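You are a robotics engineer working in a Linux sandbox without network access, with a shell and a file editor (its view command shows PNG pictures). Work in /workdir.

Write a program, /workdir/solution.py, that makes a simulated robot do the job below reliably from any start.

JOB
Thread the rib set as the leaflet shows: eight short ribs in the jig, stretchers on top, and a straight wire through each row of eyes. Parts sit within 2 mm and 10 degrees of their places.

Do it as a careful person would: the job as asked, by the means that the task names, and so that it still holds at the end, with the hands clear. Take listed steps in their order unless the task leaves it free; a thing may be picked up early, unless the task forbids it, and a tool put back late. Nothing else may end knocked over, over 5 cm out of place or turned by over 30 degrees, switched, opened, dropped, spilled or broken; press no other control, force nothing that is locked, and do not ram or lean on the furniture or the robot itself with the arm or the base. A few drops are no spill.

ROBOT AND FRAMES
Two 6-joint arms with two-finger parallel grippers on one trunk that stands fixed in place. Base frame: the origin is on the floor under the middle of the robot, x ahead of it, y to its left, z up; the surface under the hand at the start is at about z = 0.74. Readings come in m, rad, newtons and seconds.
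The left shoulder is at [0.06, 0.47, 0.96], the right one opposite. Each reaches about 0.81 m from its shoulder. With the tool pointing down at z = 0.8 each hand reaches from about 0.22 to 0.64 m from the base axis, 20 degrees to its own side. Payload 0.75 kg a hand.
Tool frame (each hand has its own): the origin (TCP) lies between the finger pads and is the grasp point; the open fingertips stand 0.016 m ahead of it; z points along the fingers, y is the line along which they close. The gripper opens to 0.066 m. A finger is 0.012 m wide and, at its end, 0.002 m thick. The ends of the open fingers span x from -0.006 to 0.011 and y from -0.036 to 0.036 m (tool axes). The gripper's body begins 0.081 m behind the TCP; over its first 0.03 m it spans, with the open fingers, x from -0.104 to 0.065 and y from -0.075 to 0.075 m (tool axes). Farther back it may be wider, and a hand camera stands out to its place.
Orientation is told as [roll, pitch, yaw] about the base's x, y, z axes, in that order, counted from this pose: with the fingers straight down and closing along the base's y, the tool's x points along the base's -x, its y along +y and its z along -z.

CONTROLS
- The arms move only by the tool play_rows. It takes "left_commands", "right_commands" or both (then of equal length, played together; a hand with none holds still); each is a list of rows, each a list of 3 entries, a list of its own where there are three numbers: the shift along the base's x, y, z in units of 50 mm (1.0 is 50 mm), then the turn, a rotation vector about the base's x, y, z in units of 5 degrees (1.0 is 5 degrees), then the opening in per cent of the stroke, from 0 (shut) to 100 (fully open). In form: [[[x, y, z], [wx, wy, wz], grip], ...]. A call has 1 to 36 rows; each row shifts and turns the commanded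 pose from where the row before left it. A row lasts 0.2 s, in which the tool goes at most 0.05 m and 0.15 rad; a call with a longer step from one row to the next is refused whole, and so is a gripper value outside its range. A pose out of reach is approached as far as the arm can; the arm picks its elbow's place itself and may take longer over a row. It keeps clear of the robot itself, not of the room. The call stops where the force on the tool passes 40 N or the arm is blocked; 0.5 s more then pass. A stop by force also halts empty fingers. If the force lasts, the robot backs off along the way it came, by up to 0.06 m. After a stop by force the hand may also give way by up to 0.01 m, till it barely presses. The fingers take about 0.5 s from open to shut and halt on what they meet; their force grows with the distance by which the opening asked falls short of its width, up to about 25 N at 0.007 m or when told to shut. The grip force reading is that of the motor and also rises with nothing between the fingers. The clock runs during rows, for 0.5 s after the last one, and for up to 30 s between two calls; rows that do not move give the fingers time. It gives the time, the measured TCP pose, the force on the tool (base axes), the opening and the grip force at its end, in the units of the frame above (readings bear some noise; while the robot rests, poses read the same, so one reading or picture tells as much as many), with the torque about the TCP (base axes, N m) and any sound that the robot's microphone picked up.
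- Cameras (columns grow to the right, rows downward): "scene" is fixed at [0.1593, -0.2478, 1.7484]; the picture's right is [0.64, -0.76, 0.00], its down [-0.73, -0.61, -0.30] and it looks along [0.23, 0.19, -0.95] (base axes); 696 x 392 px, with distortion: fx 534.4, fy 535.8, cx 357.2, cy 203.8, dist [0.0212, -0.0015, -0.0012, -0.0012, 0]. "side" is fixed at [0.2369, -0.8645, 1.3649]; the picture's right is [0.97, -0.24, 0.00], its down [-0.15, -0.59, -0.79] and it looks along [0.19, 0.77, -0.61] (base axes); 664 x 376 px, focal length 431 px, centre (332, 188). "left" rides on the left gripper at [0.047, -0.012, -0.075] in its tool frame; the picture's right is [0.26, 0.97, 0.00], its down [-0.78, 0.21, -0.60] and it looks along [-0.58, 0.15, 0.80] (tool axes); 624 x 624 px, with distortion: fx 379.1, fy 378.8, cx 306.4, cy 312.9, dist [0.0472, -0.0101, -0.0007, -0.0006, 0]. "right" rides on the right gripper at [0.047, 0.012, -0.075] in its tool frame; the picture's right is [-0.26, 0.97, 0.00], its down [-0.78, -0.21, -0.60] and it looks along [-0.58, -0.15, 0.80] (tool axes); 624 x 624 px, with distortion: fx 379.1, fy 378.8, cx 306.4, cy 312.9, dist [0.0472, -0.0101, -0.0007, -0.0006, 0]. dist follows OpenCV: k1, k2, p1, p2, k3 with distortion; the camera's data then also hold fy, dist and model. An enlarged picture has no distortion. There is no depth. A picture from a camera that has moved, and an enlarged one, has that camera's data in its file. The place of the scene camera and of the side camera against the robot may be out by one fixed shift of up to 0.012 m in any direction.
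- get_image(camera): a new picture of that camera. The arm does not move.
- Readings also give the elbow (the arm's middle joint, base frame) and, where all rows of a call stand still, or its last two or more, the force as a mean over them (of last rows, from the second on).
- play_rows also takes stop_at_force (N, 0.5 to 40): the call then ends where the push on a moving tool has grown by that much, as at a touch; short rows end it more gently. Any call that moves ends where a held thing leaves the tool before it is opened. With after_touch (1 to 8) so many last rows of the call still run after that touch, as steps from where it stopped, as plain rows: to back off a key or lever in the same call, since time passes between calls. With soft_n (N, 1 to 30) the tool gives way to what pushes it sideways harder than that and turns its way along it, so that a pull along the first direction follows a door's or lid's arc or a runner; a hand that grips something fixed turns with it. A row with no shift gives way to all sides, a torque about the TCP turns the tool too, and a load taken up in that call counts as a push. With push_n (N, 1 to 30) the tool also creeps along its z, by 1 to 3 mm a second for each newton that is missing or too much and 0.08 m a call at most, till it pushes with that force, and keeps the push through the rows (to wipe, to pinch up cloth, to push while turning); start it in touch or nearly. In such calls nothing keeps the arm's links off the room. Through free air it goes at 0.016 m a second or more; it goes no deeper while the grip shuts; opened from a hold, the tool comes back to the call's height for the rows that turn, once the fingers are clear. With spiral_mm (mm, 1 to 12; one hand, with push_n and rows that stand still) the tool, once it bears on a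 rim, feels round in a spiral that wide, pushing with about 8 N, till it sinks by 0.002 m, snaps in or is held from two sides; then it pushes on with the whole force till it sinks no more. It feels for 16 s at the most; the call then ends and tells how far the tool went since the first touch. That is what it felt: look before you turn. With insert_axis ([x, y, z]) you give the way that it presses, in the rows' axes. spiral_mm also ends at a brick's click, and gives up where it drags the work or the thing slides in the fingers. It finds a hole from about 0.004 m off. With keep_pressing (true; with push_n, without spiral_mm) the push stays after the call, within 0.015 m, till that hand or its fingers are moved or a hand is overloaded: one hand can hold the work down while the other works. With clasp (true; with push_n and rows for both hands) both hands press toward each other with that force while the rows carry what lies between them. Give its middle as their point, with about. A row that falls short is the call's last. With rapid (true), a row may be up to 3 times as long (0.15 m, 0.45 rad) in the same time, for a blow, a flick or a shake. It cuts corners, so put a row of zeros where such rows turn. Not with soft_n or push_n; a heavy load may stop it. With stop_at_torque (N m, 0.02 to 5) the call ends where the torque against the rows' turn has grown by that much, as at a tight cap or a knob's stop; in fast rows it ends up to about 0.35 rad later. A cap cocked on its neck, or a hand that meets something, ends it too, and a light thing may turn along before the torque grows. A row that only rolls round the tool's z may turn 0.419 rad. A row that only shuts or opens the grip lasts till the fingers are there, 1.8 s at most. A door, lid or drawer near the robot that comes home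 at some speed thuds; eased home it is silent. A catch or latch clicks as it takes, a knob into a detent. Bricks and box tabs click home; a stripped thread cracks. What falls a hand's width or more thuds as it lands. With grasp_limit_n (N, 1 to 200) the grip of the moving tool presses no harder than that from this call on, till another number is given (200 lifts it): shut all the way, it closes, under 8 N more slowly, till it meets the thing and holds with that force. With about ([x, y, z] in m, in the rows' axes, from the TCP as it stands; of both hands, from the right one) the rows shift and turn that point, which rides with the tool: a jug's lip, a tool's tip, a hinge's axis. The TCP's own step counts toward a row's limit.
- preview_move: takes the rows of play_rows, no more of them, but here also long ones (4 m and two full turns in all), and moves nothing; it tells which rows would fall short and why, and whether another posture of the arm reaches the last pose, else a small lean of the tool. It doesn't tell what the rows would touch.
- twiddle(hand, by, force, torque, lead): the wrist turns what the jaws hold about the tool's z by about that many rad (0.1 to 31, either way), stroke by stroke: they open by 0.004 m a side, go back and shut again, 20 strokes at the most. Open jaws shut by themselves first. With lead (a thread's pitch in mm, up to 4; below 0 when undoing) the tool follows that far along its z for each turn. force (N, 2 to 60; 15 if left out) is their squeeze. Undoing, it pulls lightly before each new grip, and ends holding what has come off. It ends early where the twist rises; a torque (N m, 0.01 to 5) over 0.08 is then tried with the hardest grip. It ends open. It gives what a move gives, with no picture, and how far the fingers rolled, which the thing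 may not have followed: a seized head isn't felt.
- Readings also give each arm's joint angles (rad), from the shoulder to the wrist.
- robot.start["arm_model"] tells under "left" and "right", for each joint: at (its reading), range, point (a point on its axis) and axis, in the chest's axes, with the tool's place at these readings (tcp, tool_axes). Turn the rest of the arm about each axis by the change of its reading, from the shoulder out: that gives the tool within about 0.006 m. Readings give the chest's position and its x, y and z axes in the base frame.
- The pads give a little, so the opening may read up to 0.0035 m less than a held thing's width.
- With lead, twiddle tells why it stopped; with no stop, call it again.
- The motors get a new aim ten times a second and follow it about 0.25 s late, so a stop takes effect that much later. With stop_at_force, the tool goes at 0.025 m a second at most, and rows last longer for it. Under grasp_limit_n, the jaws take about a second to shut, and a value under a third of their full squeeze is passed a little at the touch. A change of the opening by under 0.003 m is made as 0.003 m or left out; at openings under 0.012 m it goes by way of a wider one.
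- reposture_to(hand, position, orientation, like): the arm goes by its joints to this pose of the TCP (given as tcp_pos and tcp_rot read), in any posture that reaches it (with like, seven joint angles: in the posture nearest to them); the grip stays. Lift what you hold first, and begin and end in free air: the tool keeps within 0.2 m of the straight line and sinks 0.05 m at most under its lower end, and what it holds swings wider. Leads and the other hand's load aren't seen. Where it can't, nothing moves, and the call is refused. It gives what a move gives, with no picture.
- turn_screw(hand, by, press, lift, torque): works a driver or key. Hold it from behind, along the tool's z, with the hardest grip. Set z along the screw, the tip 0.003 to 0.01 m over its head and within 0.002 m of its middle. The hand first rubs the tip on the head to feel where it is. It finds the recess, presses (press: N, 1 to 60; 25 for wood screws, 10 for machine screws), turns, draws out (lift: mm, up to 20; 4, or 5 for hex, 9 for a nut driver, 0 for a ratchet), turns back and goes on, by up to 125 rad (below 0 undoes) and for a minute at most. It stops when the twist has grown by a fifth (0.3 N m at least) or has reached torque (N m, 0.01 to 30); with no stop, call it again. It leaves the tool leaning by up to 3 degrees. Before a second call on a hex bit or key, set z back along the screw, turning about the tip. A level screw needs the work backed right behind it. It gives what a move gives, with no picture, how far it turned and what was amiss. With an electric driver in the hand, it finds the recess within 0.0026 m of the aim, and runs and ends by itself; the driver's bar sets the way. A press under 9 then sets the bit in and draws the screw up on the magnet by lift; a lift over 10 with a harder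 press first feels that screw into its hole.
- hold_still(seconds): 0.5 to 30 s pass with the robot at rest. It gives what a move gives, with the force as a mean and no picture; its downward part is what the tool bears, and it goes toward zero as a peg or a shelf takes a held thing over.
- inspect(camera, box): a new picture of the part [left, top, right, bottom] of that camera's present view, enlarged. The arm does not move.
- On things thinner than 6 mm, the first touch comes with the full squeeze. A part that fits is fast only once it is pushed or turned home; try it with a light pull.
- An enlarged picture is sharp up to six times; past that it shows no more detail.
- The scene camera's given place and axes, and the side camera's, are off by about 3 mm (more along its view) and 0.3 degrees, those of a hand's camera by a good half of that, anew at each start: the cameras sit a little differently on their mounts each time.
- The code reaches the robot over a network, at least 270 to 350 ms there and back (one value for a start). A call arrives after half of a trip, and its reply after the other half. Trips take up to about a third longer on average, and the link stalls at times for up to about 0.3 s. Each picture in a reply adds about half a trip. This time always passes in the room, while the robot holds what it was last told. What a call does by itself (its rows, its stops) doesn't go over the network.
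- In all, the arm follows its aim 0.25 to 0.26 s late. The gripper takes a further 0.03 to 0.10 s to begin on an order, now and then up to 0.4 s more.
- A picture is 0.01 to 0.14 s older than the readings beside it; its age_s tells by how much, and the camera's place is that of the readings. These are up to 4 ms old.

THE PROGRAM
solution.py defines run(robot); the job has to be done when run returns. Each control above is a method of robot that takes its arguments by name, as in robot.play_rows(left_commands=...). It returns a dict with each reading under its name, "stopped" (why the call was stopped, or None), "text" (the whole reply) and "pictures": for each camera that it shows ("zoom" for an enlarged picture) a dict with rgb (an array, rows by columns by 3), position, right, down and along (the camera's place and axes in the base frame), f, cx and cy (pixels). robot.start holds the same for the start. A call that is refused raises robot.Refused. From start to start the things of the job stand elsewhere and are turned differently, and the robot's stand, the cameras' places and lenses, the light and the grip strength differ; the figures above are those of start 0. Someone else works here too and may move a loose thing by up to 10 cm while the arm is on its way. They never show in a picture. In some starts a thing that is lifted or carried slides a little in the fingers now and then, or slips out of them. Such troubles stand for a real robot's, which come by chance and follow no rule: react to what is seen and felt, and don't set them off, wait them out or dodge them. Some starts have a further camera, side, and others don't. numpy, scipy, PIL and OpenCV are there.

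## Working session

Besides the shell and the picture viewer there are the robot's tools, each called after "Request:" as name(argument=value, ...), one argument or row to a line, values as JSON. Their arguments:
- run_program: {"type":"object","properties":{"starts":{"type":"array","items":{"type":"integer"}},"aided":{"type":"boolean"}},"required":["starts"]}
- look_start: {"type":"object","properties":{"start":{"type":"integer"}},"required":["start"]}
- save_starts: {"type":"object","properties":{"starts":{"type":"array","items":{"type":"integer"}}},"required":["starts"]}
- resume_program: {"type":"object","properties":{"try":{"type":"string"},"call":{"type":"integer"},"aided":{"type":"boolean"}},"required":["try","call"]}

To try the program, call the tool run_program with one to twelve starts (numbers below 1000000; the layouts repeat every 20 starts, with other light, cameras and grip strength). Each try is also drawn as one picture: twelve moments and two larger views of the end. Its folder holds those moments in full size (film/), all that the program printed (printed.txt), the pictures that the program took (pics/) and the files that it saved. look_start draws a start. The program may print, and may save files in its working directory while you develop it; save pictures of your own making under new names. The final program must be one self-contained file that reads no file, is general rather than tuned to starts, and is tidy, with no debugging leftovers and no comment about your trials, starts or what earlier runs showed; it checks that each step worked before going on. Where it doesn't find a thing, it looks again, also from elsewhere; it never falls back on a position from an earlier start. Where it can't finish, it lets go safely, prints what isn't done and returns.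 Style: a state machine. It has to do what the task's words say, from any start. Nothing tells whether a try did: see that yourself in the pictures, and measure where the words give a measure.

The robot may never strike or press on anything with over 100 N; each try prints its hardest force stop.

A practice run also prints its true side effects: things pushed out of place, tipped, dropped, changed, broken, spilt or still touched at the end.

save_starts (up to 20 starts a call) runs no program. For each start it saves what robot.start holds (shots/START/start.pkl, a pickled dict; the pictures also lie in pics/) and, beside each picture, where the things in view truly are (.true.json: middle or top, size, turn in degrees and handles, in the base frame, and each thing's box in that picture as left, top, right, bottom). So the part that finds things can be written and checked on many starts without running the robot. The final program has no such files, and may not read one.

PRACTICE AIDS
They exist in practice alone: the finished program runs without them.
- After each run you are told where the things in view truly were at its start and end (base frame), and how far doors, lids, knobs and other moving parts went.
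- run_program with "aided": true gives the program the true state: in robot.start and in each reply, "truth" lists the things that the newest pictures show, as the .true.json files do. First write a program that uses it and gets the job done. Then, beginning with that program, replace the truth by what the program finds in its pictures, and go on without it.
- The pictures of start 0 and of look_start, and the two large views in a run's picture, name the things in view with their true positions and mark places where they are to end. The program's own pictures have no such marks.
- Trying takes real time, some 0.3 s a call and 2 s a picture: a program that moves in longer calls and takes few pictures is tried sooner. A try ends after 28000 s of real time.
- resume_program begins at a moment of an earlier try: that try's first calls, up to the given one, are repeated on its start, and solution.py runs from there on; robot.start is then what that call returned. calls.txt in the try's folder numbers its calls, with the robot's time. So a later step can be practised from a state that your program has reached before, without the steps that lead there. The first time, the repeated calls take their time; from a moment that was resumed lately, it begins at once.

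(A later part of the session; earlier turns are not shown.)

Request:
run_program(
  starts=[0,1,2,3,4,5,6,7,8,9,10,11],
  aided=true,
)

```text
start 0: the program ran to its end; ended at 210 s after 96 calls; force stops 0; side effects: set short rib0 is still touched; picture: runs/010_start0/film.png
truly, at the start (base frame, m): threading jig middle [0.41, -0.115, 0.756], turned -90.0 degrees; short black rib middle [0.407, 0.229, 0.764], turned -90.0 degrees; short black rib middle [0.407, 0.205, 0.764], turned -90.0 degrees; short black rib middle [0.413, 0.181, 0.764], turned 90.0 degrees; short black rib middle [0.407, 0.157, 0.764], turned -90.0 degrees; short black rib middle [0.407, 0.133, 0.764], turned -90.0 degrees; short black rib middle [0.413, 0.109, 0.764], turned 90.0 degrees; short black rib middle [0.407, 0.085, 0.764], turned -90.0 degrees; short black rib middle [0.407, 0.061, 0.764], turned -90.0 degrees; straight wire middle [0.401, -0.405, 0.759], turned -110.0 degrees; straight wire middle [0.367, -0.392, 0.759], turned -110.0 degrees; long rib holder middle [0.41, 0.145, 0.754], turned -90.0 degrees; wire holder middle [0.384, -0.399, 0.75], turned -110.0 degrees
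truly, at the end (base frame, m): threading jig middle [0.41, -0.115, 0.756], turned -90.0 degrees; short black rib middle [0.414, -0.104, 0.768], turned 90.0 degrees; short black rib middle [0.407, 0.205, 0.764], turned -90.0 degrees; short black rib middle [0.413, 0.181, 0.764], turned 90.0 degrees; short black rib middle [0.407, -0.038, 0.765], turned -90.0 degrees; short black rib middle [0.406, -0.06, 0.765], turned -90.0 degrees; short black rib middle [0.407, -0.082, 0.765], turned -90.0 degrees; short black rib middle [0.407, 0.085, 0.764], turned -90.0 degrees; short black rib middle [0.407, 0.061, 0.764], turned -90.0 degrees; straight wire middle [0.401, -0.405, 0.759], turned -110.0 degrees; straight wire middle [0.367, -0.392, 0.759], turned -110.0 degrees; long rib holder middle [0.41, 0.145, 0.754], turned -90.0 degrees; wire holder middle [0.384, -0.399, 0.75], turned -110.0 degrees; rib set leaflet middle [0.742, -0.116, 0.873], turned -81.0 degrees
rib not seen in hand
calls 96 time 209.7 real 376

start 1: the program ran to its end; ended at 275 s after 146 calls; force stops 0; side effects: set short rib2 is still touched; picture: runs/010_start1/film.png
truly, at the start (base frame, m): threading jig middle [0.41, -0.015, 0.756], turned -90.0 degrees; short black rib middle [0.406, 0.329, 0.764], turned -90.0 degrees; short black rib middle [0.406, 0.305, 0.764], turned -90.0 degrees; short black rib middle [0.413, 0.281, 0.764], turned 90.0 degrees; short black rib middle [0.406, 0.257, 0.764], turned -90.0 degrees; short black rib middle [0.407, 0.233, 0.764], turned -90.0 degrees; short black rib middle [0.413, 0.209, 0.764], turned 90.0 degrees; short black rib middle [0.407, 0.185, 0.764], turned -90.0 degrees; short black rib middle [0.407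, 0.161, 0.764], turned -90.0 degrees; straight wire middle [0.433, -0.325, 0.759], turned -74.0 degrees; straight wire middle [0.398, -0.335, 0.759], turned -74.0 degrees; long rib holder middle [0.41, 0.245, 0.754], turned -90.0 degrees; wire holder middle [0.415, -0.33, 0.75], turned -74.0 degrees; rib set leaflet middle [0.739, -0.079, 0.873], turned -86.0 degrees
truly, at the end (base frame, m): threading jig middle [0.41, -0.015, 0.756], turned -90.0 degrees; short black rib middle [0.414, 0.06, 0.768], turned 90.0 degrees; short black rib middle [0.407, 0.04, 0.765], turned -90.0 degrees; short black rib middle [0.413, 0.282, 0.779], turned 90.0 degrees; short black rib middle [0.407, 0.018, 0.765], turned -90.0 degrees; short black rib middle [0.406, -0.004, 0.765], turned -90.0 degrees; short black rib middle [0.406, -0.07, 0.765], turned -90.0 degrees; short black rib middle [0.407, -0.026, 0.765], turned -90.0 degrees; short black rib middle [0.406, -0.048, 0.765], turned -90.0 degrees; straight wire middle [0.433, -0.325, 0.759], turned -74.0 degrees; straight wire middle [0.398, -0.335, 0.759], turned -74.0 degrees; long rib holder middle [0.41, 0.246, 0.754], turned -90.0 degrees; wire holder middle [0.415, -0.33, 0.75], turned -74.0 degrees; red cloth middle [0.743, 0.395, 0.761], its own corners [[0.692, 0.501, 0.755], [0.747, 0.432, 0.741], [0.676, 0.247, 0.741], [0.78, 0.447, 0.741]], 27% lying open; rib set leaflet middle [0.739, -0.079, 0.873], turned -86.0 degrees
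the rib is not seated
the left arm has no way to its goal
calls 146 time 275.2 real 447

start 2: the program ran to its end; ended at 80 s after 31 calls; force stops 0; side effects: none; picture: runs/010_start2/film.png
truly, at the start (base frame, m): threading jig middle [0.51, 0.035, 0.756], turned -90.0 degrees; short black rib middle [0.506, 0.379, 0.764], turned -90.0 degrees; short black rib middle [0.506, 0.355, 0.764], turned -90.0 degrees; short black rib middle [0.513, 0.331, 0.764], turned 90.0 degrees; short black rib middle [0.506, 0.307, 0.764], turned -90.0 degrees; short black rib middle [0.506, 0.283, 0.764], turned -90.0 degrees; short black rib middle [0.513, 0.259, 0.764], turned 90.0 degrees; short black rib middle [0.507, 0.235, 0.764], turned -90.0 degrees; short black rib middle [0.507, 0.211, 0.764], turned -90.0 degrees; straight wire middle [0.566, -0.255, 0.759], turned -72.0 degrees; straight wire middle [0.532, -0.267, 0.759], turned -72.0 degrees; long rib holder middle [0.51, 0.295, 0.754], turned -90.0 degrees; wire holder middle [0.549, -0.261, 0.75], turned -72.0 degrees
truly, at the end (base frame, m): threading jig middle [0.51, 0.035, 0.756], turned -90.0 degrees; short black rib middle [0.506, 0.379, 0.764], turned -90.0 degrees; short black rib middle [0.506, 0.355, 0.764], turned -90.0 degrees; short black rib middle [0.507, 0.112, 0.765], turned -90.0 degrees; short black rib middle [0.506, 0.307, 0.764], turned -90.0 degrees; short black rib middle [0.506, 0.283, 0.764], turned -90.0 degrees; short black rib middle [0.513, 0.259, 0.764], turned 90.0 degrees; short black rib middle [0.507, 0.235, 0.764], turned -90.0 degrees; short black rib middle [0.507, 0.211, 0.764], turned -90.0 degrees; straight wire middle [0.566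, -0.255, 0.759], turned -72.0 degrees; straight wire middle [0.532, -0.267, 0.759], turned -72.0 degrees; long rib holder middle [0.51, 0.295, 0.754], turned -90.0 degrees; red cloth middle [0.843, 0.445, 0.761], its own corners [[0.792, 0.551, 0.755], [0.847, 0.482, 0.741], [0.776, 0.297, 0.741], [0.88, 0.497, 0.741]], 27% lying open; wire holder middle [0.549, -0.261, 0.75], turned -72.0 degrees; red rosette middle [0.535, -0.775, 0.76], turned -90.0 degrees
the left arm has no way to its goal
calls 31 time 79.0 real 130

start 3: the program ran to its end; ended at 61 s after 25 calls; force stops 0; side effects: none; picture: runs/010_start3/film.png
truly, at the start (base frame, m): threading jig middle [0.41, 0.035, 0.756], turned -90.0 degrees; short black rib middle [0.407, 0.379, 0.764], turned -90.0 degrees; short black rib middle [0.407, 0.355, 0.764], turned -90.0 degrees; short black rib middle [0.413, 0.331, 0.764], turned 90.0 degrees; short black rib middle [0.407, 0.307, 0.764], turned -90.0 degrees; short black rib middle [0.407, 0.283, 0.764], turned -90.0 degrees; short black rib middle [0.413, 0.259, 0.764], turned 90.0 degrees; short black rib middle [0.407, 0.235, 0.764], turned -90.0 degrees; short black rib middle [0.407, 0.211, 0.764], turned -90.0 degrees; straight wire middle [0.423, -0.251, 0.759], turned -114.0 degrees; straight wire middle [0.39, -0.237, 0.759], turned -114.0 degrees; long rib holder middle [0.41, 0.295, 0.754], turned -90.0 degrees; wire holder middle [0.407, -0.244, 0.75], turned -114.0 degrees
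truly, at the end (base frame, m): threading jig middle [0.41, 0.035, 0.756], turned -90.0 degrees; short black rib middle [0.407, 0.379, 0.764], turned -90.0 degrees; short black rib middle [0.407, 0.355, 0.764], turned -90.0 degrees; short black rib middle [0.413, 0.331, 0.764], turned 90.0 degrees; short black rib middle [0.407, 0.307, 0.764], turned -90.0 degrees; short black rib middle [0.407, 0.112, 0.765], turned -90.0 degrees; short black rib middle [0.413, 0.259, 0.764], turned 90.0 degrees; short black rib middle [0.407, 0.235, 0.764], turned -90.0 degrees; short black rib middle [0.407, 0.211, 0.764], turned -90.0 degrees; straight wire middle [0.423, -0.251, 0.759], turned -114.0 degrees; straight wire middle [0.39, -0.237, 0.759], turned -114.0 degrees; long rib holder middle [0.41, 0.295, 0.754], turned -90.0 degrees; red cloth middle [0.743, 0.445, 0.761], its own corners [[0.693, 0.551, 0.755], [0.747, 0.482, 0.741], [0.676, 0.296, 0.741], [0.781, 0.497, 0.741]], 27% lying open; wire holder middle [0.407, -0.244, 0.75], turned -114.0 degrees; red rosette middle [0.435, -0.775, 0.76], turned -90.0 degrees; rib set leaflet middle [0.714, 0.033, 0.873], turned -83.0 degrees
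the left arm has no way to its goal
calls 25 time 60.4 real 105

start 4: the program ran to its end; ended at 308 s after 152 calls; force stops 0; side effects: set short rib0 is still touched; picture: runs/010_start4/film.png
truly, at the start (base frame, m): threading jig middle [0.41, -0.065, 0.756], turned -90.0 degrees; short black rib middle [0.407, 0.279, 0.764], turned -90.0 degrees; short black rib middle [0.407, 0.255, 0.764], turned -90.0 degrees; short black rib middle [0.413, 0.231, 0.764], turned 90.0 degrees; short black rib middle [0.407, 0.207, 0.764], turned -90.0 degrees; short black rib middle [0.407, 0.183, 0.764], turned -90.0 degrees; short black rib middle [0.413, 0.159, 0.764], turned 90.0 degrees; short black rib middle [0.407, 0.135, 0.764], turned -90.0 degrees; short black rib middle [0.407, 0.111, 0.764], turned -90.0 degrees; straight wire middle [0.425, -0.336, 0.759], turned -96.0 degrees; straight wire middle [0.389, -0.332, 0.759], turned -96.0 degrees; long rib holder middle [0.41, 0.195, 0.754], turned -90.0 degrees; wire holder middle [0.407, -0.334, 0.75], turned -96.0 degrees
truly, at the end (base frame, m): threading jig middle [0.41, -0.065, 0.756], turned -90.0 degrees; short black rib middle [0.377, 0.014, 0.834], turned 180.0 degrees; short black rib middle [0.407, -0.076, 0.765], turned -90.0 degrees; short black rib middle [0.407, 0.012, 0.765], turned -90.0 degrees; short black rib middle [0.406, -0.098, 0.765], turned -90.0 degrees; short black rib middle [0.406, -0.01, 0.765], turned -90.0 degrees; short black rib middle [0.413, 0.161, 0.764], turned 89.0 degrees; short black rib middle [0.406, -0.032, 0.765], turned -90.0 degrees; short black rib middle [0.407, -0.054, 0.765], turned -90.0 degrees; straight wire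 middle [0.425, -0.336, 0.759], turned -96.0 degrees; straight wire middle [0.389, -0.332, 0.759], turned -96.0 degrees; long rib holder middle [0.41, 0.198, 0.754], turned -91.0 degrees; wire holder middle [0.407, -0.334, 0.75], turned -96.0 degrees; rib set leaflet middle [0.717, -0.17, 0.873], turned -91.0 degrees
the rib is not where it was
calls 152 time 307.0 real 529

start 5: the program ran to its end; ended at 513 s after 236 calls; force stops 0; side effects: none; picture: runs/010_start5/film.png
truly, at the start (base frame, m): threading jig middle [0.46, 0.035, 0.756], turned -90.0 degrees; short black rib middle [0.455, 0.377, 0.764], turned -88.0 degrees; short black rib middle [0.456, 0.353, 0.764], turned -88.0 degrees; short black rib middle [0.463, 0.33, 0.764], turned 92.0 degrees; short black rib middle [0.457, 0.305, 0.764], turned -88.0 degrees; short black rib middle [0.458, 0.281, 0.764], turned -88.0 degrees; short black rib middle [0.465, 0.258, 0.764], turned 92.0 degrees; short black rib middle [0.459, 0.233, 0.764], turned -88.0 degrees; short black rib middle [0.46, 0.209, 0.764], turned -88.0 degrees; straight wire middle [0.466, -0.232, 0.759], turned -76.0 degrees; straight wire middle [0.431, -0.241, 0.759], turned -76.0 degrees; long rib holder middle [0.461, 0.293, 0.754], turned -88.0 degrees; wire holder middle [0.448, -0.236, 0.75], turned -76.0 degrees
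truly, at the end (base frame, m): threading jig middle [0.46, 0.035, 0.756], turned -90.0 degrees; short black rib middle [0.456, 0.09, 0.765], turned -90.0 degrees; short black rib middle [0.456, 0.068, 0.765], turned -90.0 degrees; short black rib middle [0.456, -0.042, 0.765], turned -90.0 degrees; short black rib middle [0.457, 0.002, 0.765], turned -90.0 degrees; short black rib middle [0.456, 0.112, 0.765], turned -90.0 degrees; short black rib middle [0.456, 0.046, 0.765], turned -90.0 degrees; short black rib middle [0.456, 0.024, 0.765], turned -90.0 degrees; short black rib middle [0.456, -0.02, 0.765], turned -90.0 degrees; straight wire middle [0.595, 0.036, 0.762], turned -90.0 degrees; straight wire middle [0.345, 0.035, 0.767], turned -90.0 degrees; long rib holder middle [0.461, 0.293, 0.754], turned -89.0 degrees; wire holder middle [0.447, -0.237, 0.75], turned -76.0 degrees
calls 236 time 513.0 real 893

start 6: the program ran to its end; ended at 428 s after 209 calls; force stops 0; side effects: set short rib0 is still touched; picture: runs/010_start6/film.png
truly, at the start (base frame, m): threading jig middle [0.46, -0.115, 0.756], turned -90.0 degrees; short black rib middle [0.457, 0.229, 0.764], turned -90.0 degrees; short black rib middle [0.457, 0.205, 0.764], turned -90.0 degrees; short black rib middle [0.463, 0.181, 0.764], turned 90.0 degrees; short black rib middle [0.457, 0.157, 0.764], turned -90.0 degrees; short black rib middle [0.457, 0.133, 0.764], turned -90.0 degrees; short black rib middle [0.463, 0.109, 0.764], turned 90.0 degrees; short black rib middle [0.457, 0.085, 0.764], turned -90.0 degrees; short black rib middle [0.457, 0.061, 0.764], turned -90.0 degrees; straight wire middle [0.457, -0.377, 0.759], turned -92.0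 degrees; straight wire middle [0.421, -0.376, 0.759], turned -92.0 degrees; long rib holder middle [0.46, 0.145, 0.754], turned -90.0 degrees; wire holder middle [0.439, -0.377, 0.75], turned -92.0 degrees; rib set leaflet middle [0.78, -0.097, 0.873], turned -92.0 degrees
truly, at the end (base frame, m): threading jig middle [0.46, -0.115, 0.756], turned -90.0 degrees; short black rib middle [0.378, -0.004, 0.834], turned 180.0 degrees; short black rib middle [0.457, -0.126, 0.765], turned -90.0 degrees; short black rib middle [0.457, -0.147, 0.765], turned -90.0 degrees; short black rib middle [0.457, -0.082, 0.765], turned -90.0 degrees; short black rib middle [0.457, -0.038, 0.765], turned -90.0 degrees; short black rib middle [0.465, -0.102, 0.769], turned -89.0 degrees; short black rib middle [0.456, -0.059, 0.765], turned -90.0 degrees; short black rib middle [0.456, -0.169, 0.765], turned -90.0 degrees; straight wire middle [0.457, -0.377, 0.759], turned -92.0 degrees; straight wire middle [0.421, -0.376, 0.759], turned -92.0 degrees; long rib holder middle [0.459, 0.148, 0.754], turned -90.0 degrees; wire holder middle [0.439, -0.377, 0.75], turned -92.0 degrees; rib set leaflet middle [0.78, -0.097, 0.873], turned -92.0 degrees
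the rib is not seated
the rib is not where it was
calls 209 time 427.8 real 687

start 7: the program ran to its end; ended at 23 s after 7 calls; force stops 0; side effects: none; picture: runs/010_start7/film.png
truly, at the start (base frame, m): threading jig middle [0.46, 0.035, 0.756], turned -90.0 degrees; short black rib middle [0.456, 0.379, 0.764], turned -90.0 degrees; short black rib middle [0.456, 0.355, 0.764], turned -90.0 degrees; short black rib middle [0.463, 0.331, 0.764], turned 90.0 degrees; short black rib middle [0.456, 0.307, 0.764], turned -90.0 degrees; short black rib middle [0.456, 0.283, 0.764], turned -90.0 degrees; short black rib middle [0.463, 0.259, 0.764], turned 90.0 degrees; short black rib middle [0.457, 0.235, 0.764], turned -90.0 degrees; short black rib middle [0.457, 0.211, 0.764], turned -90.0 degrees; straight wire middle [0.483, -0.257, 0.759], turned -87.0 degrees; straight wire middle [0.447, -0.259, 0.759], turned -87.0 degrees; long rib holder middle [0.46, 0.295, 0.754], turned -90.0 degrees; wire holder middle [0.465, -0.258, 0.75], turned -87.0 degrees; rib set leaflet middle [0.754, 0.002, 0.873], turned -88.0 degrees
truly, at the end (base frame, m): threading jig middle [0.46, 0.035, 0.756], turned -90.0 degrees; short black rib middle [0.456, 0.379, 0.764], turned -90.0 degrees; short black rib middle [0.456, 0.355, 0.764], turned -90.0 degrees; short black rib middle [0.463, 0.331, 0.764], turned 90.0 degrees; short black rib middle [0.456, 0.307, 0.764], turned -90.0 degrees; short black rib middle [0.456, 0.283, 0.764], turned -90.0 degrees; short black rib middle [0.463, 0.259, 0.764], turned 90.0 degrees; short black rib middle [0.457, 0.235, 0.764], turned -90.0 degrees; short black rib middle [0.457, 0.211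, 0.764], turned -90.0 degrees; straight wire middle [0.483, -0.257, 0.759], turned -87.0 degrees; straight wire middle [0.447, -0.259, 0.759], turned -87.0 degrees; long rib holder middle [0.46, 0.295, 0.754], turned -90.0 degrees; wire holder middle [0.465, -0.258, 0.75], turned -87.0 degrees; red rosette middle [0.485, -0.775, 0.76], turned -90.0 degrees; red cloth middle [0.793, 0.445, 0.761], its own corners [[0.742, 0.551, 0.755], [0.797, 0.482, 0.741], [0.726, 0.297, 0.741], [0.83, 0.497, 0.741]], 27% lying open; buffer spring middle [0.55, -0.775, 0.762], turned -90.0 degrees
the rib holder is not where it was
calls 7 time 21.9 real 29

start 8: the program ran to its end; ended at 510 s after 251 calls; force stops 0; side effects: none; picture: runs/010_start8/film.png
truly, at the start (base frame, m): threading jig middle [0.479, 0.038, 0.756], turned -102.0 degrees; short black rib middle [0.457, 0.379, 0.764], turned -90.0 degrees; short black rib middle [0.457, 0.355, 0.764], turned -90.0 degrees; short black rib middle [0.463, 0.331, 0.764], turned 90.0 degrees; short black rib middle [0.457, 0.307, 0.764], turned -90.0 degrees; short black rib middle [0.457, 0.283, 0.764], turned -90.0 degrees; short black rib middle [0.463, 0.259, 0.764], turned 90.0 degrees; short black rib middle [0.457, 0.235, 0.764], turned -90.0 degrees; short black rib middle [0.457, 0.211, 0.764], turned -90.0 degrees; straight wire middle [0.519, -0.264, 0.759], turned -68.0 degrees; straight wire middle [0.486, -0.277, 0.759], turned -68.0 degrees; long rib holder middle [0.46, 0.295, 0.754], turned -90.0 degrees; wire holder middle [0.503, -0.27, 0.75], turned -68.0 degrees
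truly, at the end (base frame, m): threading jig middle [0.479, 0.038, 0.756], turned -102.0 degrees; short black rib middle [0.482, 0.071, 0.765], turned -102.0 degrees; short black rib middle [0.478, 0.049, 0.765], turned -101.0 degrees; short black rib middle [0.491, 0.114, 0.765], turned -102.0 degrees; short black rib middle [0.474, 0.028, 0.765], turned -102.0 degrees; short black rib middle [0.469, 0.007, 0.765], turned -102.0 degrees; short black rib middle [0.487, 0.092, 0.765], turned -102.0 degrees; short black rib middle [0.465, -0.015, 0.765], turned -102.0 degrees; short black rib middle [0.461, -0.037, 0.765], turned -102.0 degrees; straight wire middle [0.611, 0.01, 0.762], turned -101.0 degrees; straight wire middle [0.366, 0.06, 0.767], turned -102.0 degrees; long rib holder middle [0.46, 0.294, 0.754], turned -90.0 degrees; wire holder middle [0.5, -0.272, 0.75], turned -68.0 degrees
calls 251 time 510.2 real 888

start 9: the program ran to its end; ended at 40 s after 16 calls; force stops 0; side effects: set short rib1 is still touched; picture: runs/010_start9/film.png
truly, at the start (base frame, m): threading jig middle [0.41, -0.015, 0.756], turned -90.0 degrees; short black rib middle [0.407, 0.329, 0.764], turned -90.0 degrees; short black rib middle [0.407, 0.305, 0.764], turned -90.0 degrees; short black rib middle [0.413, 0.281, 0.764], turned 90.0 degrees; short black rib middle [0.407, 0.257, 0.764], turned -90.0 degrees; short black rib middle [0.407, 0.233, 0.764], turned -90.0 degrees; short black rib middle [0.413, 0.209, 0.764], turned 90.0 degrees; short black rib middle [0.407, 0.185, 0.764], turned -90.0 degrees; short black rib middle [0.407, 0.161, 0.764], turned -90.0 degrees; straight wire middle [0.449, -0.325, 0.759], turned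 -91.0 degrees; straight wire middle [0.413, -0.324, 0.759], turned -91.0 degrees; long rib holder middle [0.41, 0.245, 0.754], turned -90.0 degrees; wire holder middle [0.431, -0.325, 0.75], turned -91.0 degrees; rib set leaflet middle [0.749, -0.1, 0.873], turned -87.0 degrees
truly, at the end (base frame, m): threading jig middle [0.41, -0.015, 0.756], turned -90.0 degrees; short black rib middle [0.407, 0.329, 0.764], turned -90.0 degrees; short black rib middle [0.427, 0.064, 0.784], turned -90.0 degrees; short black rib middle [0.413, 0.281, 0.764], turned 90.0 degrees; short black rib middle [0.407, 0.257, 0.764], turned -90.0 degrees; short black rib middle [0.407, 0.233, 0.764], turned -90.0 degrees; short black rib middle [0.413, 0.209, 0.764], turned 90.0 degrees; short black rib middle [0.407, 0.185, 0.764], turned -90.0 degrees; short black rib middle [0.407, 0.161, 0.764], turned -90.0 degrees; straight wire middle [0.449, -0.325, 0.759], turned -91.0 degrees; straight wire middle [0.413, -0.324, 0.759], turned -91.0 degrees; long rib holder middle [0.41, 0.245, 0.754], turned -90.0 degrees; wire holder middle [0.431, -0.325, 0.75], turned -91.0 degrees; rib set leaflet middle [0.749, -0.1, 0.873], turned -87.0 degrees; red rosette middle [0.435, -0.825, 0.76], turned -90.0 degrees
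the jig is not where it was
calls 16 time 38.9 real 62

start 10: the program ran to its end; ended at 210 s after 109 calls; force stops 0; side effects: none; picture: runs/010_start10/film.png
truly, at the start (base frame, m): threading jig middle [0.46, -0.015, 0.756], turned -90.0 degrees; short black rib middle [0.456, 0.329, 0.764], turned -90.0 degrees; short black rib middle [0.456, 0.305, 0.764], turned -90.0 degrees; short black rib middle [0.463, 0.281, 0.764], turned 90.0 degrees; short black rib middle [0.456, 0.257, 0.764], turned -90.0 degrees; short black rib middle [0.457, 0.233, 0.764], turned -90.0 degrees; short black rib middle [0.463, 0.209, 0.764], turned 90.0 degrees; short black rib middle [0.457, 0.185, 0.764], turned -90.0 degrees; short black rib middle [0.457, 0.161, 0.764], turned -90.0 degrees; straight wire middle [0.487, -0.334, 0.759], turned -111.0 degrees; straight wire middle [0.453, -0.321, 0.759], turned -111.0 degrees; long rib holder middle [0.46, 0.245, 0.754], turned -90.0 degrees; wire holder middle [0.47, -0.328, 0.75], turned -111.0 degrees
truly, at the end (base frame, m): threading jig middle [0.46, -0.015, 0.756], turned -90.0 degrees; short black rib middle [0.457, 0.328, 0.764], turned -90.0 degrees; short black rib middle [0.457, 0.304, 0.764], turned -90.0 degrees; short black rib middle [0.464, 0.28, 0.764], turned 90.0 degrees; short black rib middle [0.456, 0.018, 0.765], turned -90.0 degrees; short black rib middle [0.456, 0.04, 0.765], turned -90.0 degrees; short black rib middle [0.456, 0.062, 0.765], turned -90.0 degrees; short black rib middle [0.456, -0.026, 0.765], turned -90.0 degrees; short black rib middle [0.456, -0.004, 0.765], turned -90.0 degrees; straight wire middle [0.487, -0.334, 0.759], turned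 -111.0 degrees; straight wire middle [0.453, -0.321, 0.759], turned -111.0 degrees; long rib holder middle [0.46, 0.245, 0.754], turned -90.0 degrees; red cloth middle [0.793, 0.395, 0.761], its own corners [[0.742, 0.501, 0.755], [0.797, 0.432, 0.741], [0.726, 0.247, 0.741], [0.83, 0.447, 0.741]], 27% lying open; wire holder middle [0.47, -0.328, 0.75], turned -111.0 degrees
the rib is not where it was
calls 109 time 209.0 real 369

start 11: the program ran to its end; ended at 365 s after 176 calls; force stops 0; side effects: set short rib0 is still touched; picture: runs/010_start11/film.png
truly, at the start (base frame, m): threading jig middle [0.46, -0.065, 0.756], turned -90.0 degrees; short black rib middle [0.456, 0.279, 0.764], turned -90.0 degrees; short black rib middle [0.457, 0.255, 0.764], turned -90.0 degrees; short black rib middle [0.463, 0.231, 0.764], turned 90.0 degrees; short black rib middle [0.457, 0.207, 0.764], turned -90.0 degrees; short black rib middle [0.457, 0.183, 0.764], turned -90.0 degrees; short black rib middle [0.463, 0.159, 0.764], turned 90.0 degrees; short black rib middle [0.457, 0.135, 0.764], turned -90.0 degrees; short black rib middle [0.457, 0.111, 0.764], turned -90.0 degrees; straight wire middle [0.481, -0.362, 0.759], turned -112.0 degrees; straight wire middle [0.448, -0.349, 0.759], turned -112.0 degrees; long rib holder middle [0.46, 0.195, 0.754], turned -90.0 degrees
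truly, at the end (base frame, m): threading jig middle [0.46, -0.065, 0.756], turned -90.0 degrees; short black rib middle [0.382, -0.003, 0.833], turned 180.0 degrees; short black rib middle [0.457, 0.012, 0.765], turned -90.0 degrees; short black rib middle [0.457, -0.12, 0.765], turned -90.0 degrees; short black rib middle [0.457, -0.01, 0.765], turned -90.0 degrees; short black rib middle [0.456, -0.076, 0.765], turned -90.0 degrees; short black rib middle [0.457, -0.098, 0.765], turned -90.0 degrees; short black rib middle [0.456, -0.032, 0.765], turned -90.0 degrees; short black rib middle [0.457, -0.054, 0.765], turned -90.0 degrees; straight wire middle [0.481, -0.362, 0.759], turned -112.0 degrees; straight wire middle [0.448, -0.349, 0.759], turned -112.0 degrees; long rib holder middle [0.46, 0.193, 0.754], turned -90.0 degrees; wire holder middle [0.465, -0.356, 0.75], turned -112.0 degrees; rib set leaflet middle [0.792, -0.137, 0.873], turned -92.0 degrees
the rib is not where it was
calls 176 time 364.1 real 626
```

```bash
cd /workdir; for n in 0 7 9 10; do echo "=== $n"; tail -22 runs/010_start$n/log.txt | cut -c1-170; done
```

```text
=== 0
  89  194.0   rows l 1 w 19.8 ff 0.0 F [1.1, -0.2, -0.2] 
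  90  195.6   rows l 4 w 19.8 ff 0.2 F [-0.7, -0.2, -1.6] 
  90  195.6   move l at [374.  82. 883.] miss [-0.22 0.17 -0.43 |1.9 0.0 -2.0] q [-0.9   0.61  1.26  0.02  1.31 -2.48]
  90  195.6 STATE lay_rib slot 3 [('r', -65, 25)] real 355
  91  200.1     TRUTH short black rib [370.   9. 834.] 180.0 [  4. 283.  12.]
  91  200.1   rows l 18 w 19.8 ff 0.1 F [3.0, -0.8, 0.5] 
  91  200.1   travel l at [290. 469. 960.] miss [-0.40 -0.80 0.50 |-2.0 -5.0 -0.0] q [-0.01 -0.37  2.29  0.    1.22 -0.01]
  92  205.1     TRUTH short black rib [ 413. -106.  782.] 90.0 [  4. 283.  12.]
  92  205.1   rows r 21 w 1.6 ff 25.1 F [-0.4, 1.5, 2.0] 
  92  205.1   travel r at [ 342. -105.  792.] miss [1.13 -1.60 1.18 |2.3 3.5 -2.3] q [ 1.08  0.54  1.83 -0.66  0.67  1.59]
  93  205.1   fit RIB n 74 share 0.31 weak 0.03 [-0.19 0.11 -0.36 |-51.9 -5.1 -2.3] sd [0.47 0.22 1.09 |19.2 9.0 2.1]
  93  205.1   load in jig [-115.74    9.72   41.08  134.26    9.45   41.53] roll -3.1
  93  205.1   fit 98 n 210 share 0.88 weak 0.84 [0.05 -0.09 0.19 |0.5 0.1 -1.0] sd [0.06 0.08 0.20 |1.0 1.8 0.6]
  93  205.1   sight jig ok
  94  207.3     TRUTH short black rib [ 414. -105.  776.] 90.0 [  4. 283.  12.]
  94  207.3   rows r 3 w 1.6 ff 25.2 F [-0.2, 1.8, 0.3] 
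  94  207.3   move r at [ 343. -104.  786.] miss [-0.82 0.05 -0.21 |2.3 -3.4 1.4] q [ 1.06  0.54  1.86 -0.69  0.59  1.64]
  95  209.7     TRUTH short black rib [ 414. -104.  768.] 90.0 [  4. 283.  12.]
  95  209.7   rows r 8 w 1.6 ff 24.4 F [-4.4, -5.5, 9.3] 
  95  209.7   move r at [ 343. -104.  776.] miss [-1.93 0.57 -2.92 |-0.7 -2.5 3.7] q [ 1.06  0.56  1.86 -0.71  0.56  1.67]
  96  209.7   fit RIB n 74 share 0.19 weak 0.00 [0.11 -0.22 0.31 |-12.5 -2.9 -1.5] sd [0.65 0.24 1.08 |14.2 9.2 2.4]
  96  209.7 PRINT rib not seen in hand
=== 7
   1    4.9   rows l 9 w 66.0 ff 0.1 F [3.8, -1.1, 0.5] 
   1    4.9   travel l at [291. 470. 960.] miss [-1.20 0.50 0.30 |-2.0 0.0 0.0] q [ 0.   -0.36  2.28  0.    1.22 -0.  ]
   2    9.2     TRUTH red rosette [ 485. -775.  760.] -90.0 [38. 38.  3.]
   2    9.2     TRUTH buffer spring [ 550. -775.  762.] -90.0 [12. 12. 26.]
   2    9.2   rows r 17 w 66.0 ff 0.1 F [2.6, 0.9, 0.4] 
   2    9.2   travel r at [ 292. -470.  959.] miss [-1.70 -0.20 1.40 |2.0 3.0 2.0] q [ 0.   -0.36  2.28 -0.    1.22  0.  ]
   4   13.3   rows l 13 w 66.0 ff 0.1 F [-3.4, 4.1, -1.2] 
   4   13.3   travel l at [ 328.  151. 1028.] miss [2.00 0.60 1.70 |-5.0 9.0 0.0] q [-0.87  0.2   1.41 -0.    1.53 -0.87]
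   5   13.3   fit 53 n 160 share 0.78 weak 0.60 [-12.73 -46.93 -8.68 |-123.1 49.5 -2.0] sd [0.12 0.18 0.34 |4.6 2.4 1.2]
   5   13.3   sight rib holder ok
   5   13.3   fit 11 n 0 share 0.00 weak 0.00 [0.00 0.00 0.00 |0.0 0.0 0.0] sd 
   5   13.3   fit 11 n 0 share 0.00 weak 0.00 [0.00 0.00 0.00 |0.0 0.0 0.0] sd 
   5   13.3   sight wire holder FAILED
   5   13.3   fit 11 n 115 share 0.93 weak 0.87 [-8.13 -8.00 -0.95 |1.1 3.1 32.2] sd [0.28 0.22 0.57 |3.0 2.2 1.7]
   5   13.3   sight wire holder ok
   6   21.9     TRUTH red cloth [793. 445. 761.] None [0.]
   6   21.9   rows l 29 w 66.0 ff 0.1 F [3.6, -0.5, -1.7] 
   6   21.9   travel l at [408. 375. 903.] miss [0.67 0.63 0.34 |2.7 -6.5 4.0] q [ 0.01 -0.01  2.3  -0.89  0.68 -2.1 ]
   7   21.9   fit 53 n 186 share 0.29 weak 0.03 [-2.34 9.32 -2.81 |12.6 -3.1 15.5] sd [0.17 0.09 0.44 |6.3 10.0 1.2]
   7   21.9   fit 53 n 115 share 0.67 weak 0.25 [28.31 10.33 9.26 |-38.8 -26.1 14.8] sd [0.31 0.09 1.32 |4.8 7.0 1.3]
   7   21.9   sight rib holder FAILED
   7   21.9 PRINT the rib holder is not where it was
=== 9
  10   29.8   move l at [341. 298. 771.] miss [1.44 -0.18 0.60 |-4.4 3.6 8.2] q [-0.57  0.35  2.21  0.06  0.55 -0.57]
  11   29.8   fit 53 n 220 share 0.81 weak 0.32 [0.25 0.48 -0.01 |0.2 0.8 0.2] sd [0.05 0.07 0.17 |1.6 0.5 0.5]
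  11   29.8   fit 53 n 220 share 0.81 weak 0.32 [0.24 0.48 0.00 |0.1 0.8 0.2] sd [0.05 0.07 0.17 |1.6 0.5 0.5]
  11   29.8   sight rib holder ok
  11   29.8   fit RIB n 157 share 0.71 weak 0.40 [-0.26 0.25 -0.03 |25.2 0.3 0.1] sd [0.13 0.05 0.28 |6.5 2.9 0.6]
  11   29.8   part rib [-115.07   60.26   20.71  134.93   60.13   20.57] roll 1.8
  12   31.8   rows l 2 w 14.7 ff 0.1 F [-2.4, 2.2, 1.5] 
  12   31.8   move l at [342. 298. 771.] miss [1.09 -0.17 0.21 |0.3 3.1 -1.1] q [-0.58  0.35  2.2   0.09  0.56 -0.61]
  13   33.0   rows l 1 w 1.5 ff 33.2 F [-1.3, 1.1, 1.2] 
  14   34.9     TRUTH short black rib [408. 303. 779.] -90.0 [  4. 283.  12.]
  14   34.9   rows l 5 w 1.5 ff 33.2 F [0.1, 0.2, -2.3] 
  14   34.9   move l at [343. 296. 785.] miss [-1.06 -1.15 -0.19 |1.9 -2.9 -3.1] q [-0.58  0.31  2.2   0.08  0.61 -0.61]
  14   34.9 STATE lay_rib slot 0 [('l', -66, 0)] real 50
  15   38.9     TRUTH short black rib [427.  64. 785.] -90.0 [  4. 283.  12.]
  15   38.9   rows l 16 w 1.5 ff 32.6 F [0.1, 1.8, 1.8] 
  15   38.9   travel l at [359.  54. 790.] miss [0.89 2.48 1.73 |-6.1 4.6 -1.5] q [-0.96  0.74  1.36  0.04  1.01 -0.95]
  16   38.9   fit RIB n 68 share 0.89 weak 0.39 [0.27 0.17 -0.10 |22.0 0.1 -0.6] sd [0.15 0.20 1.13 |8.8 9.2 1.8]
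  16   38.9   load in jig [-115.5    79.66   41.81  134.49   79.96   40.67] roll 1.6
  16   38.9   fit 98 n 417 share 0.16 weak 0.03 [17.60 -0.22 3.07 |-0.9 -3.1 -3.0] sd [0.13 0.19 0.73 |3.9 4.7 1.6]
  16   38.9   fit 98 n 435 share 0.20 weak 0.03 [20.40 2.48 -5.41 |4.6 -0.5 -1.1] sd [0.10 0.14 0.60 |4.1 3.0 1.0]
  16   38.9   sight jig FAILED
  16   38.9 PRINT the jig is not where it was
=== 10
 101  191.0 STATE take_rib slot 5 [('l', -65, 25)] real 344
 102  199.5   rows l 34 w 65.6 ff 0.2 F [-8.9, 2.4, 0.9] 
 102  199.5   travel l at [548. 330. 820.] miss [-0.22 -0.86 0.95 |3.8 -7.4 1.4] q [-0.24  1.06  0.69 -0.11  1.8   2.97]
 103  199.5   fit 53 n 174 share 0.81 weak 0.44 [0.51 -1.36 -1.27 |3.3 0.5 -2.0] sd [0.30 0.08 0.28 |1.6 1.4 0.8]
 103  199.5   fit 53 n 174 share 0.81 weak 0.44 [0.50 -1.35 -1.29 |3.5 0.5 -2.1] sd [0.30 0.08 0.28 |1.6 1.4 0.8]
 103  199.5   sight rib holder ok
 103  199.5   fit RIB n 79 share 0.68 weak 0.03 [0.25 0.57 0.01 |111.3 -0.1 0.4] sd [0.82 0.10 0.37 |11.0 3.0 1.0]
 103  199.5   part rib [ 114.75   83.47   20.7  -135.25   83.38   20.73] roll 6.4
 104  201.9   rows l 1 w 14.5 ff 0.0 F [3.5, -0.7, -0.2] 
 105  204.9   rows l 10 w 14.5 ff 0.1 F [4.1, 0.2, 3.9] 
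 105  204.9   move l at [524. 328. 767.] miss [-0.52 -1.02 3.91 |-1.6 -3.6 -2.5] q [-0.21  1.    1.   -0.2   1.53  3.06]
 106  206.4   rows l 3 w 14.5 ff 0.0 F [-4.5, 1.9, -0.2] 
 106  206.4   move l at [526. 328. 773.] miss [-0.47 0.40 -2.15 |2.2 -0.7 4.5] q [-0.21  1.    0.98 -0.2   1.55  3.06]
 107  207.7   rows l 2 w 14.5 ff 0.0 F [1.6, -1.2, 0.5] 
 107  207.7   move l at [525. 329. 769.] miss [-0.45 -1.04 2.34 |-2.8 -3.9 -0.7] q [-0.21  1.    0.99 -0.2   1.54  3.06]
 108  209.0   rows l 2 w 14.5 ff 0.0 F [0.6, 0.4, -3.1] 
 108  209.0   move l at [526. 329. 771.] miss [-0.55 -0.87 0.10 |1.6 -3.3 -4.3] q [-0.21  1.    0.99 -0.2   1.54  3.05]
 109  209.0   fit 53 n 147 share 0.64 weak 0.22 [-0.49 -0.03 0.46 |-0.2 2.3 2.1] sd [0.28 0.14 0.23 |1.6 1.2 1.5]
 109  209.0   fit 53 n 146 share 0.65 weak 0.21 [-0.47 -0.06 0.45 |-0.3 2.2 2.4] sd [0.29 0.15 0.23 |1.7 1.2 1.6]
 109  209.0   sight rib holder ok
 109  209.0   fit RIB n 124 share 0.42 weak 0.05 [-0.95 -0.13 0.21 |-38.7 0.0 0.7] sd [0.30 0.10 0.30 |15.9 2.8 1.0]
 109  209.0 PRINT the rib is not where it was
```

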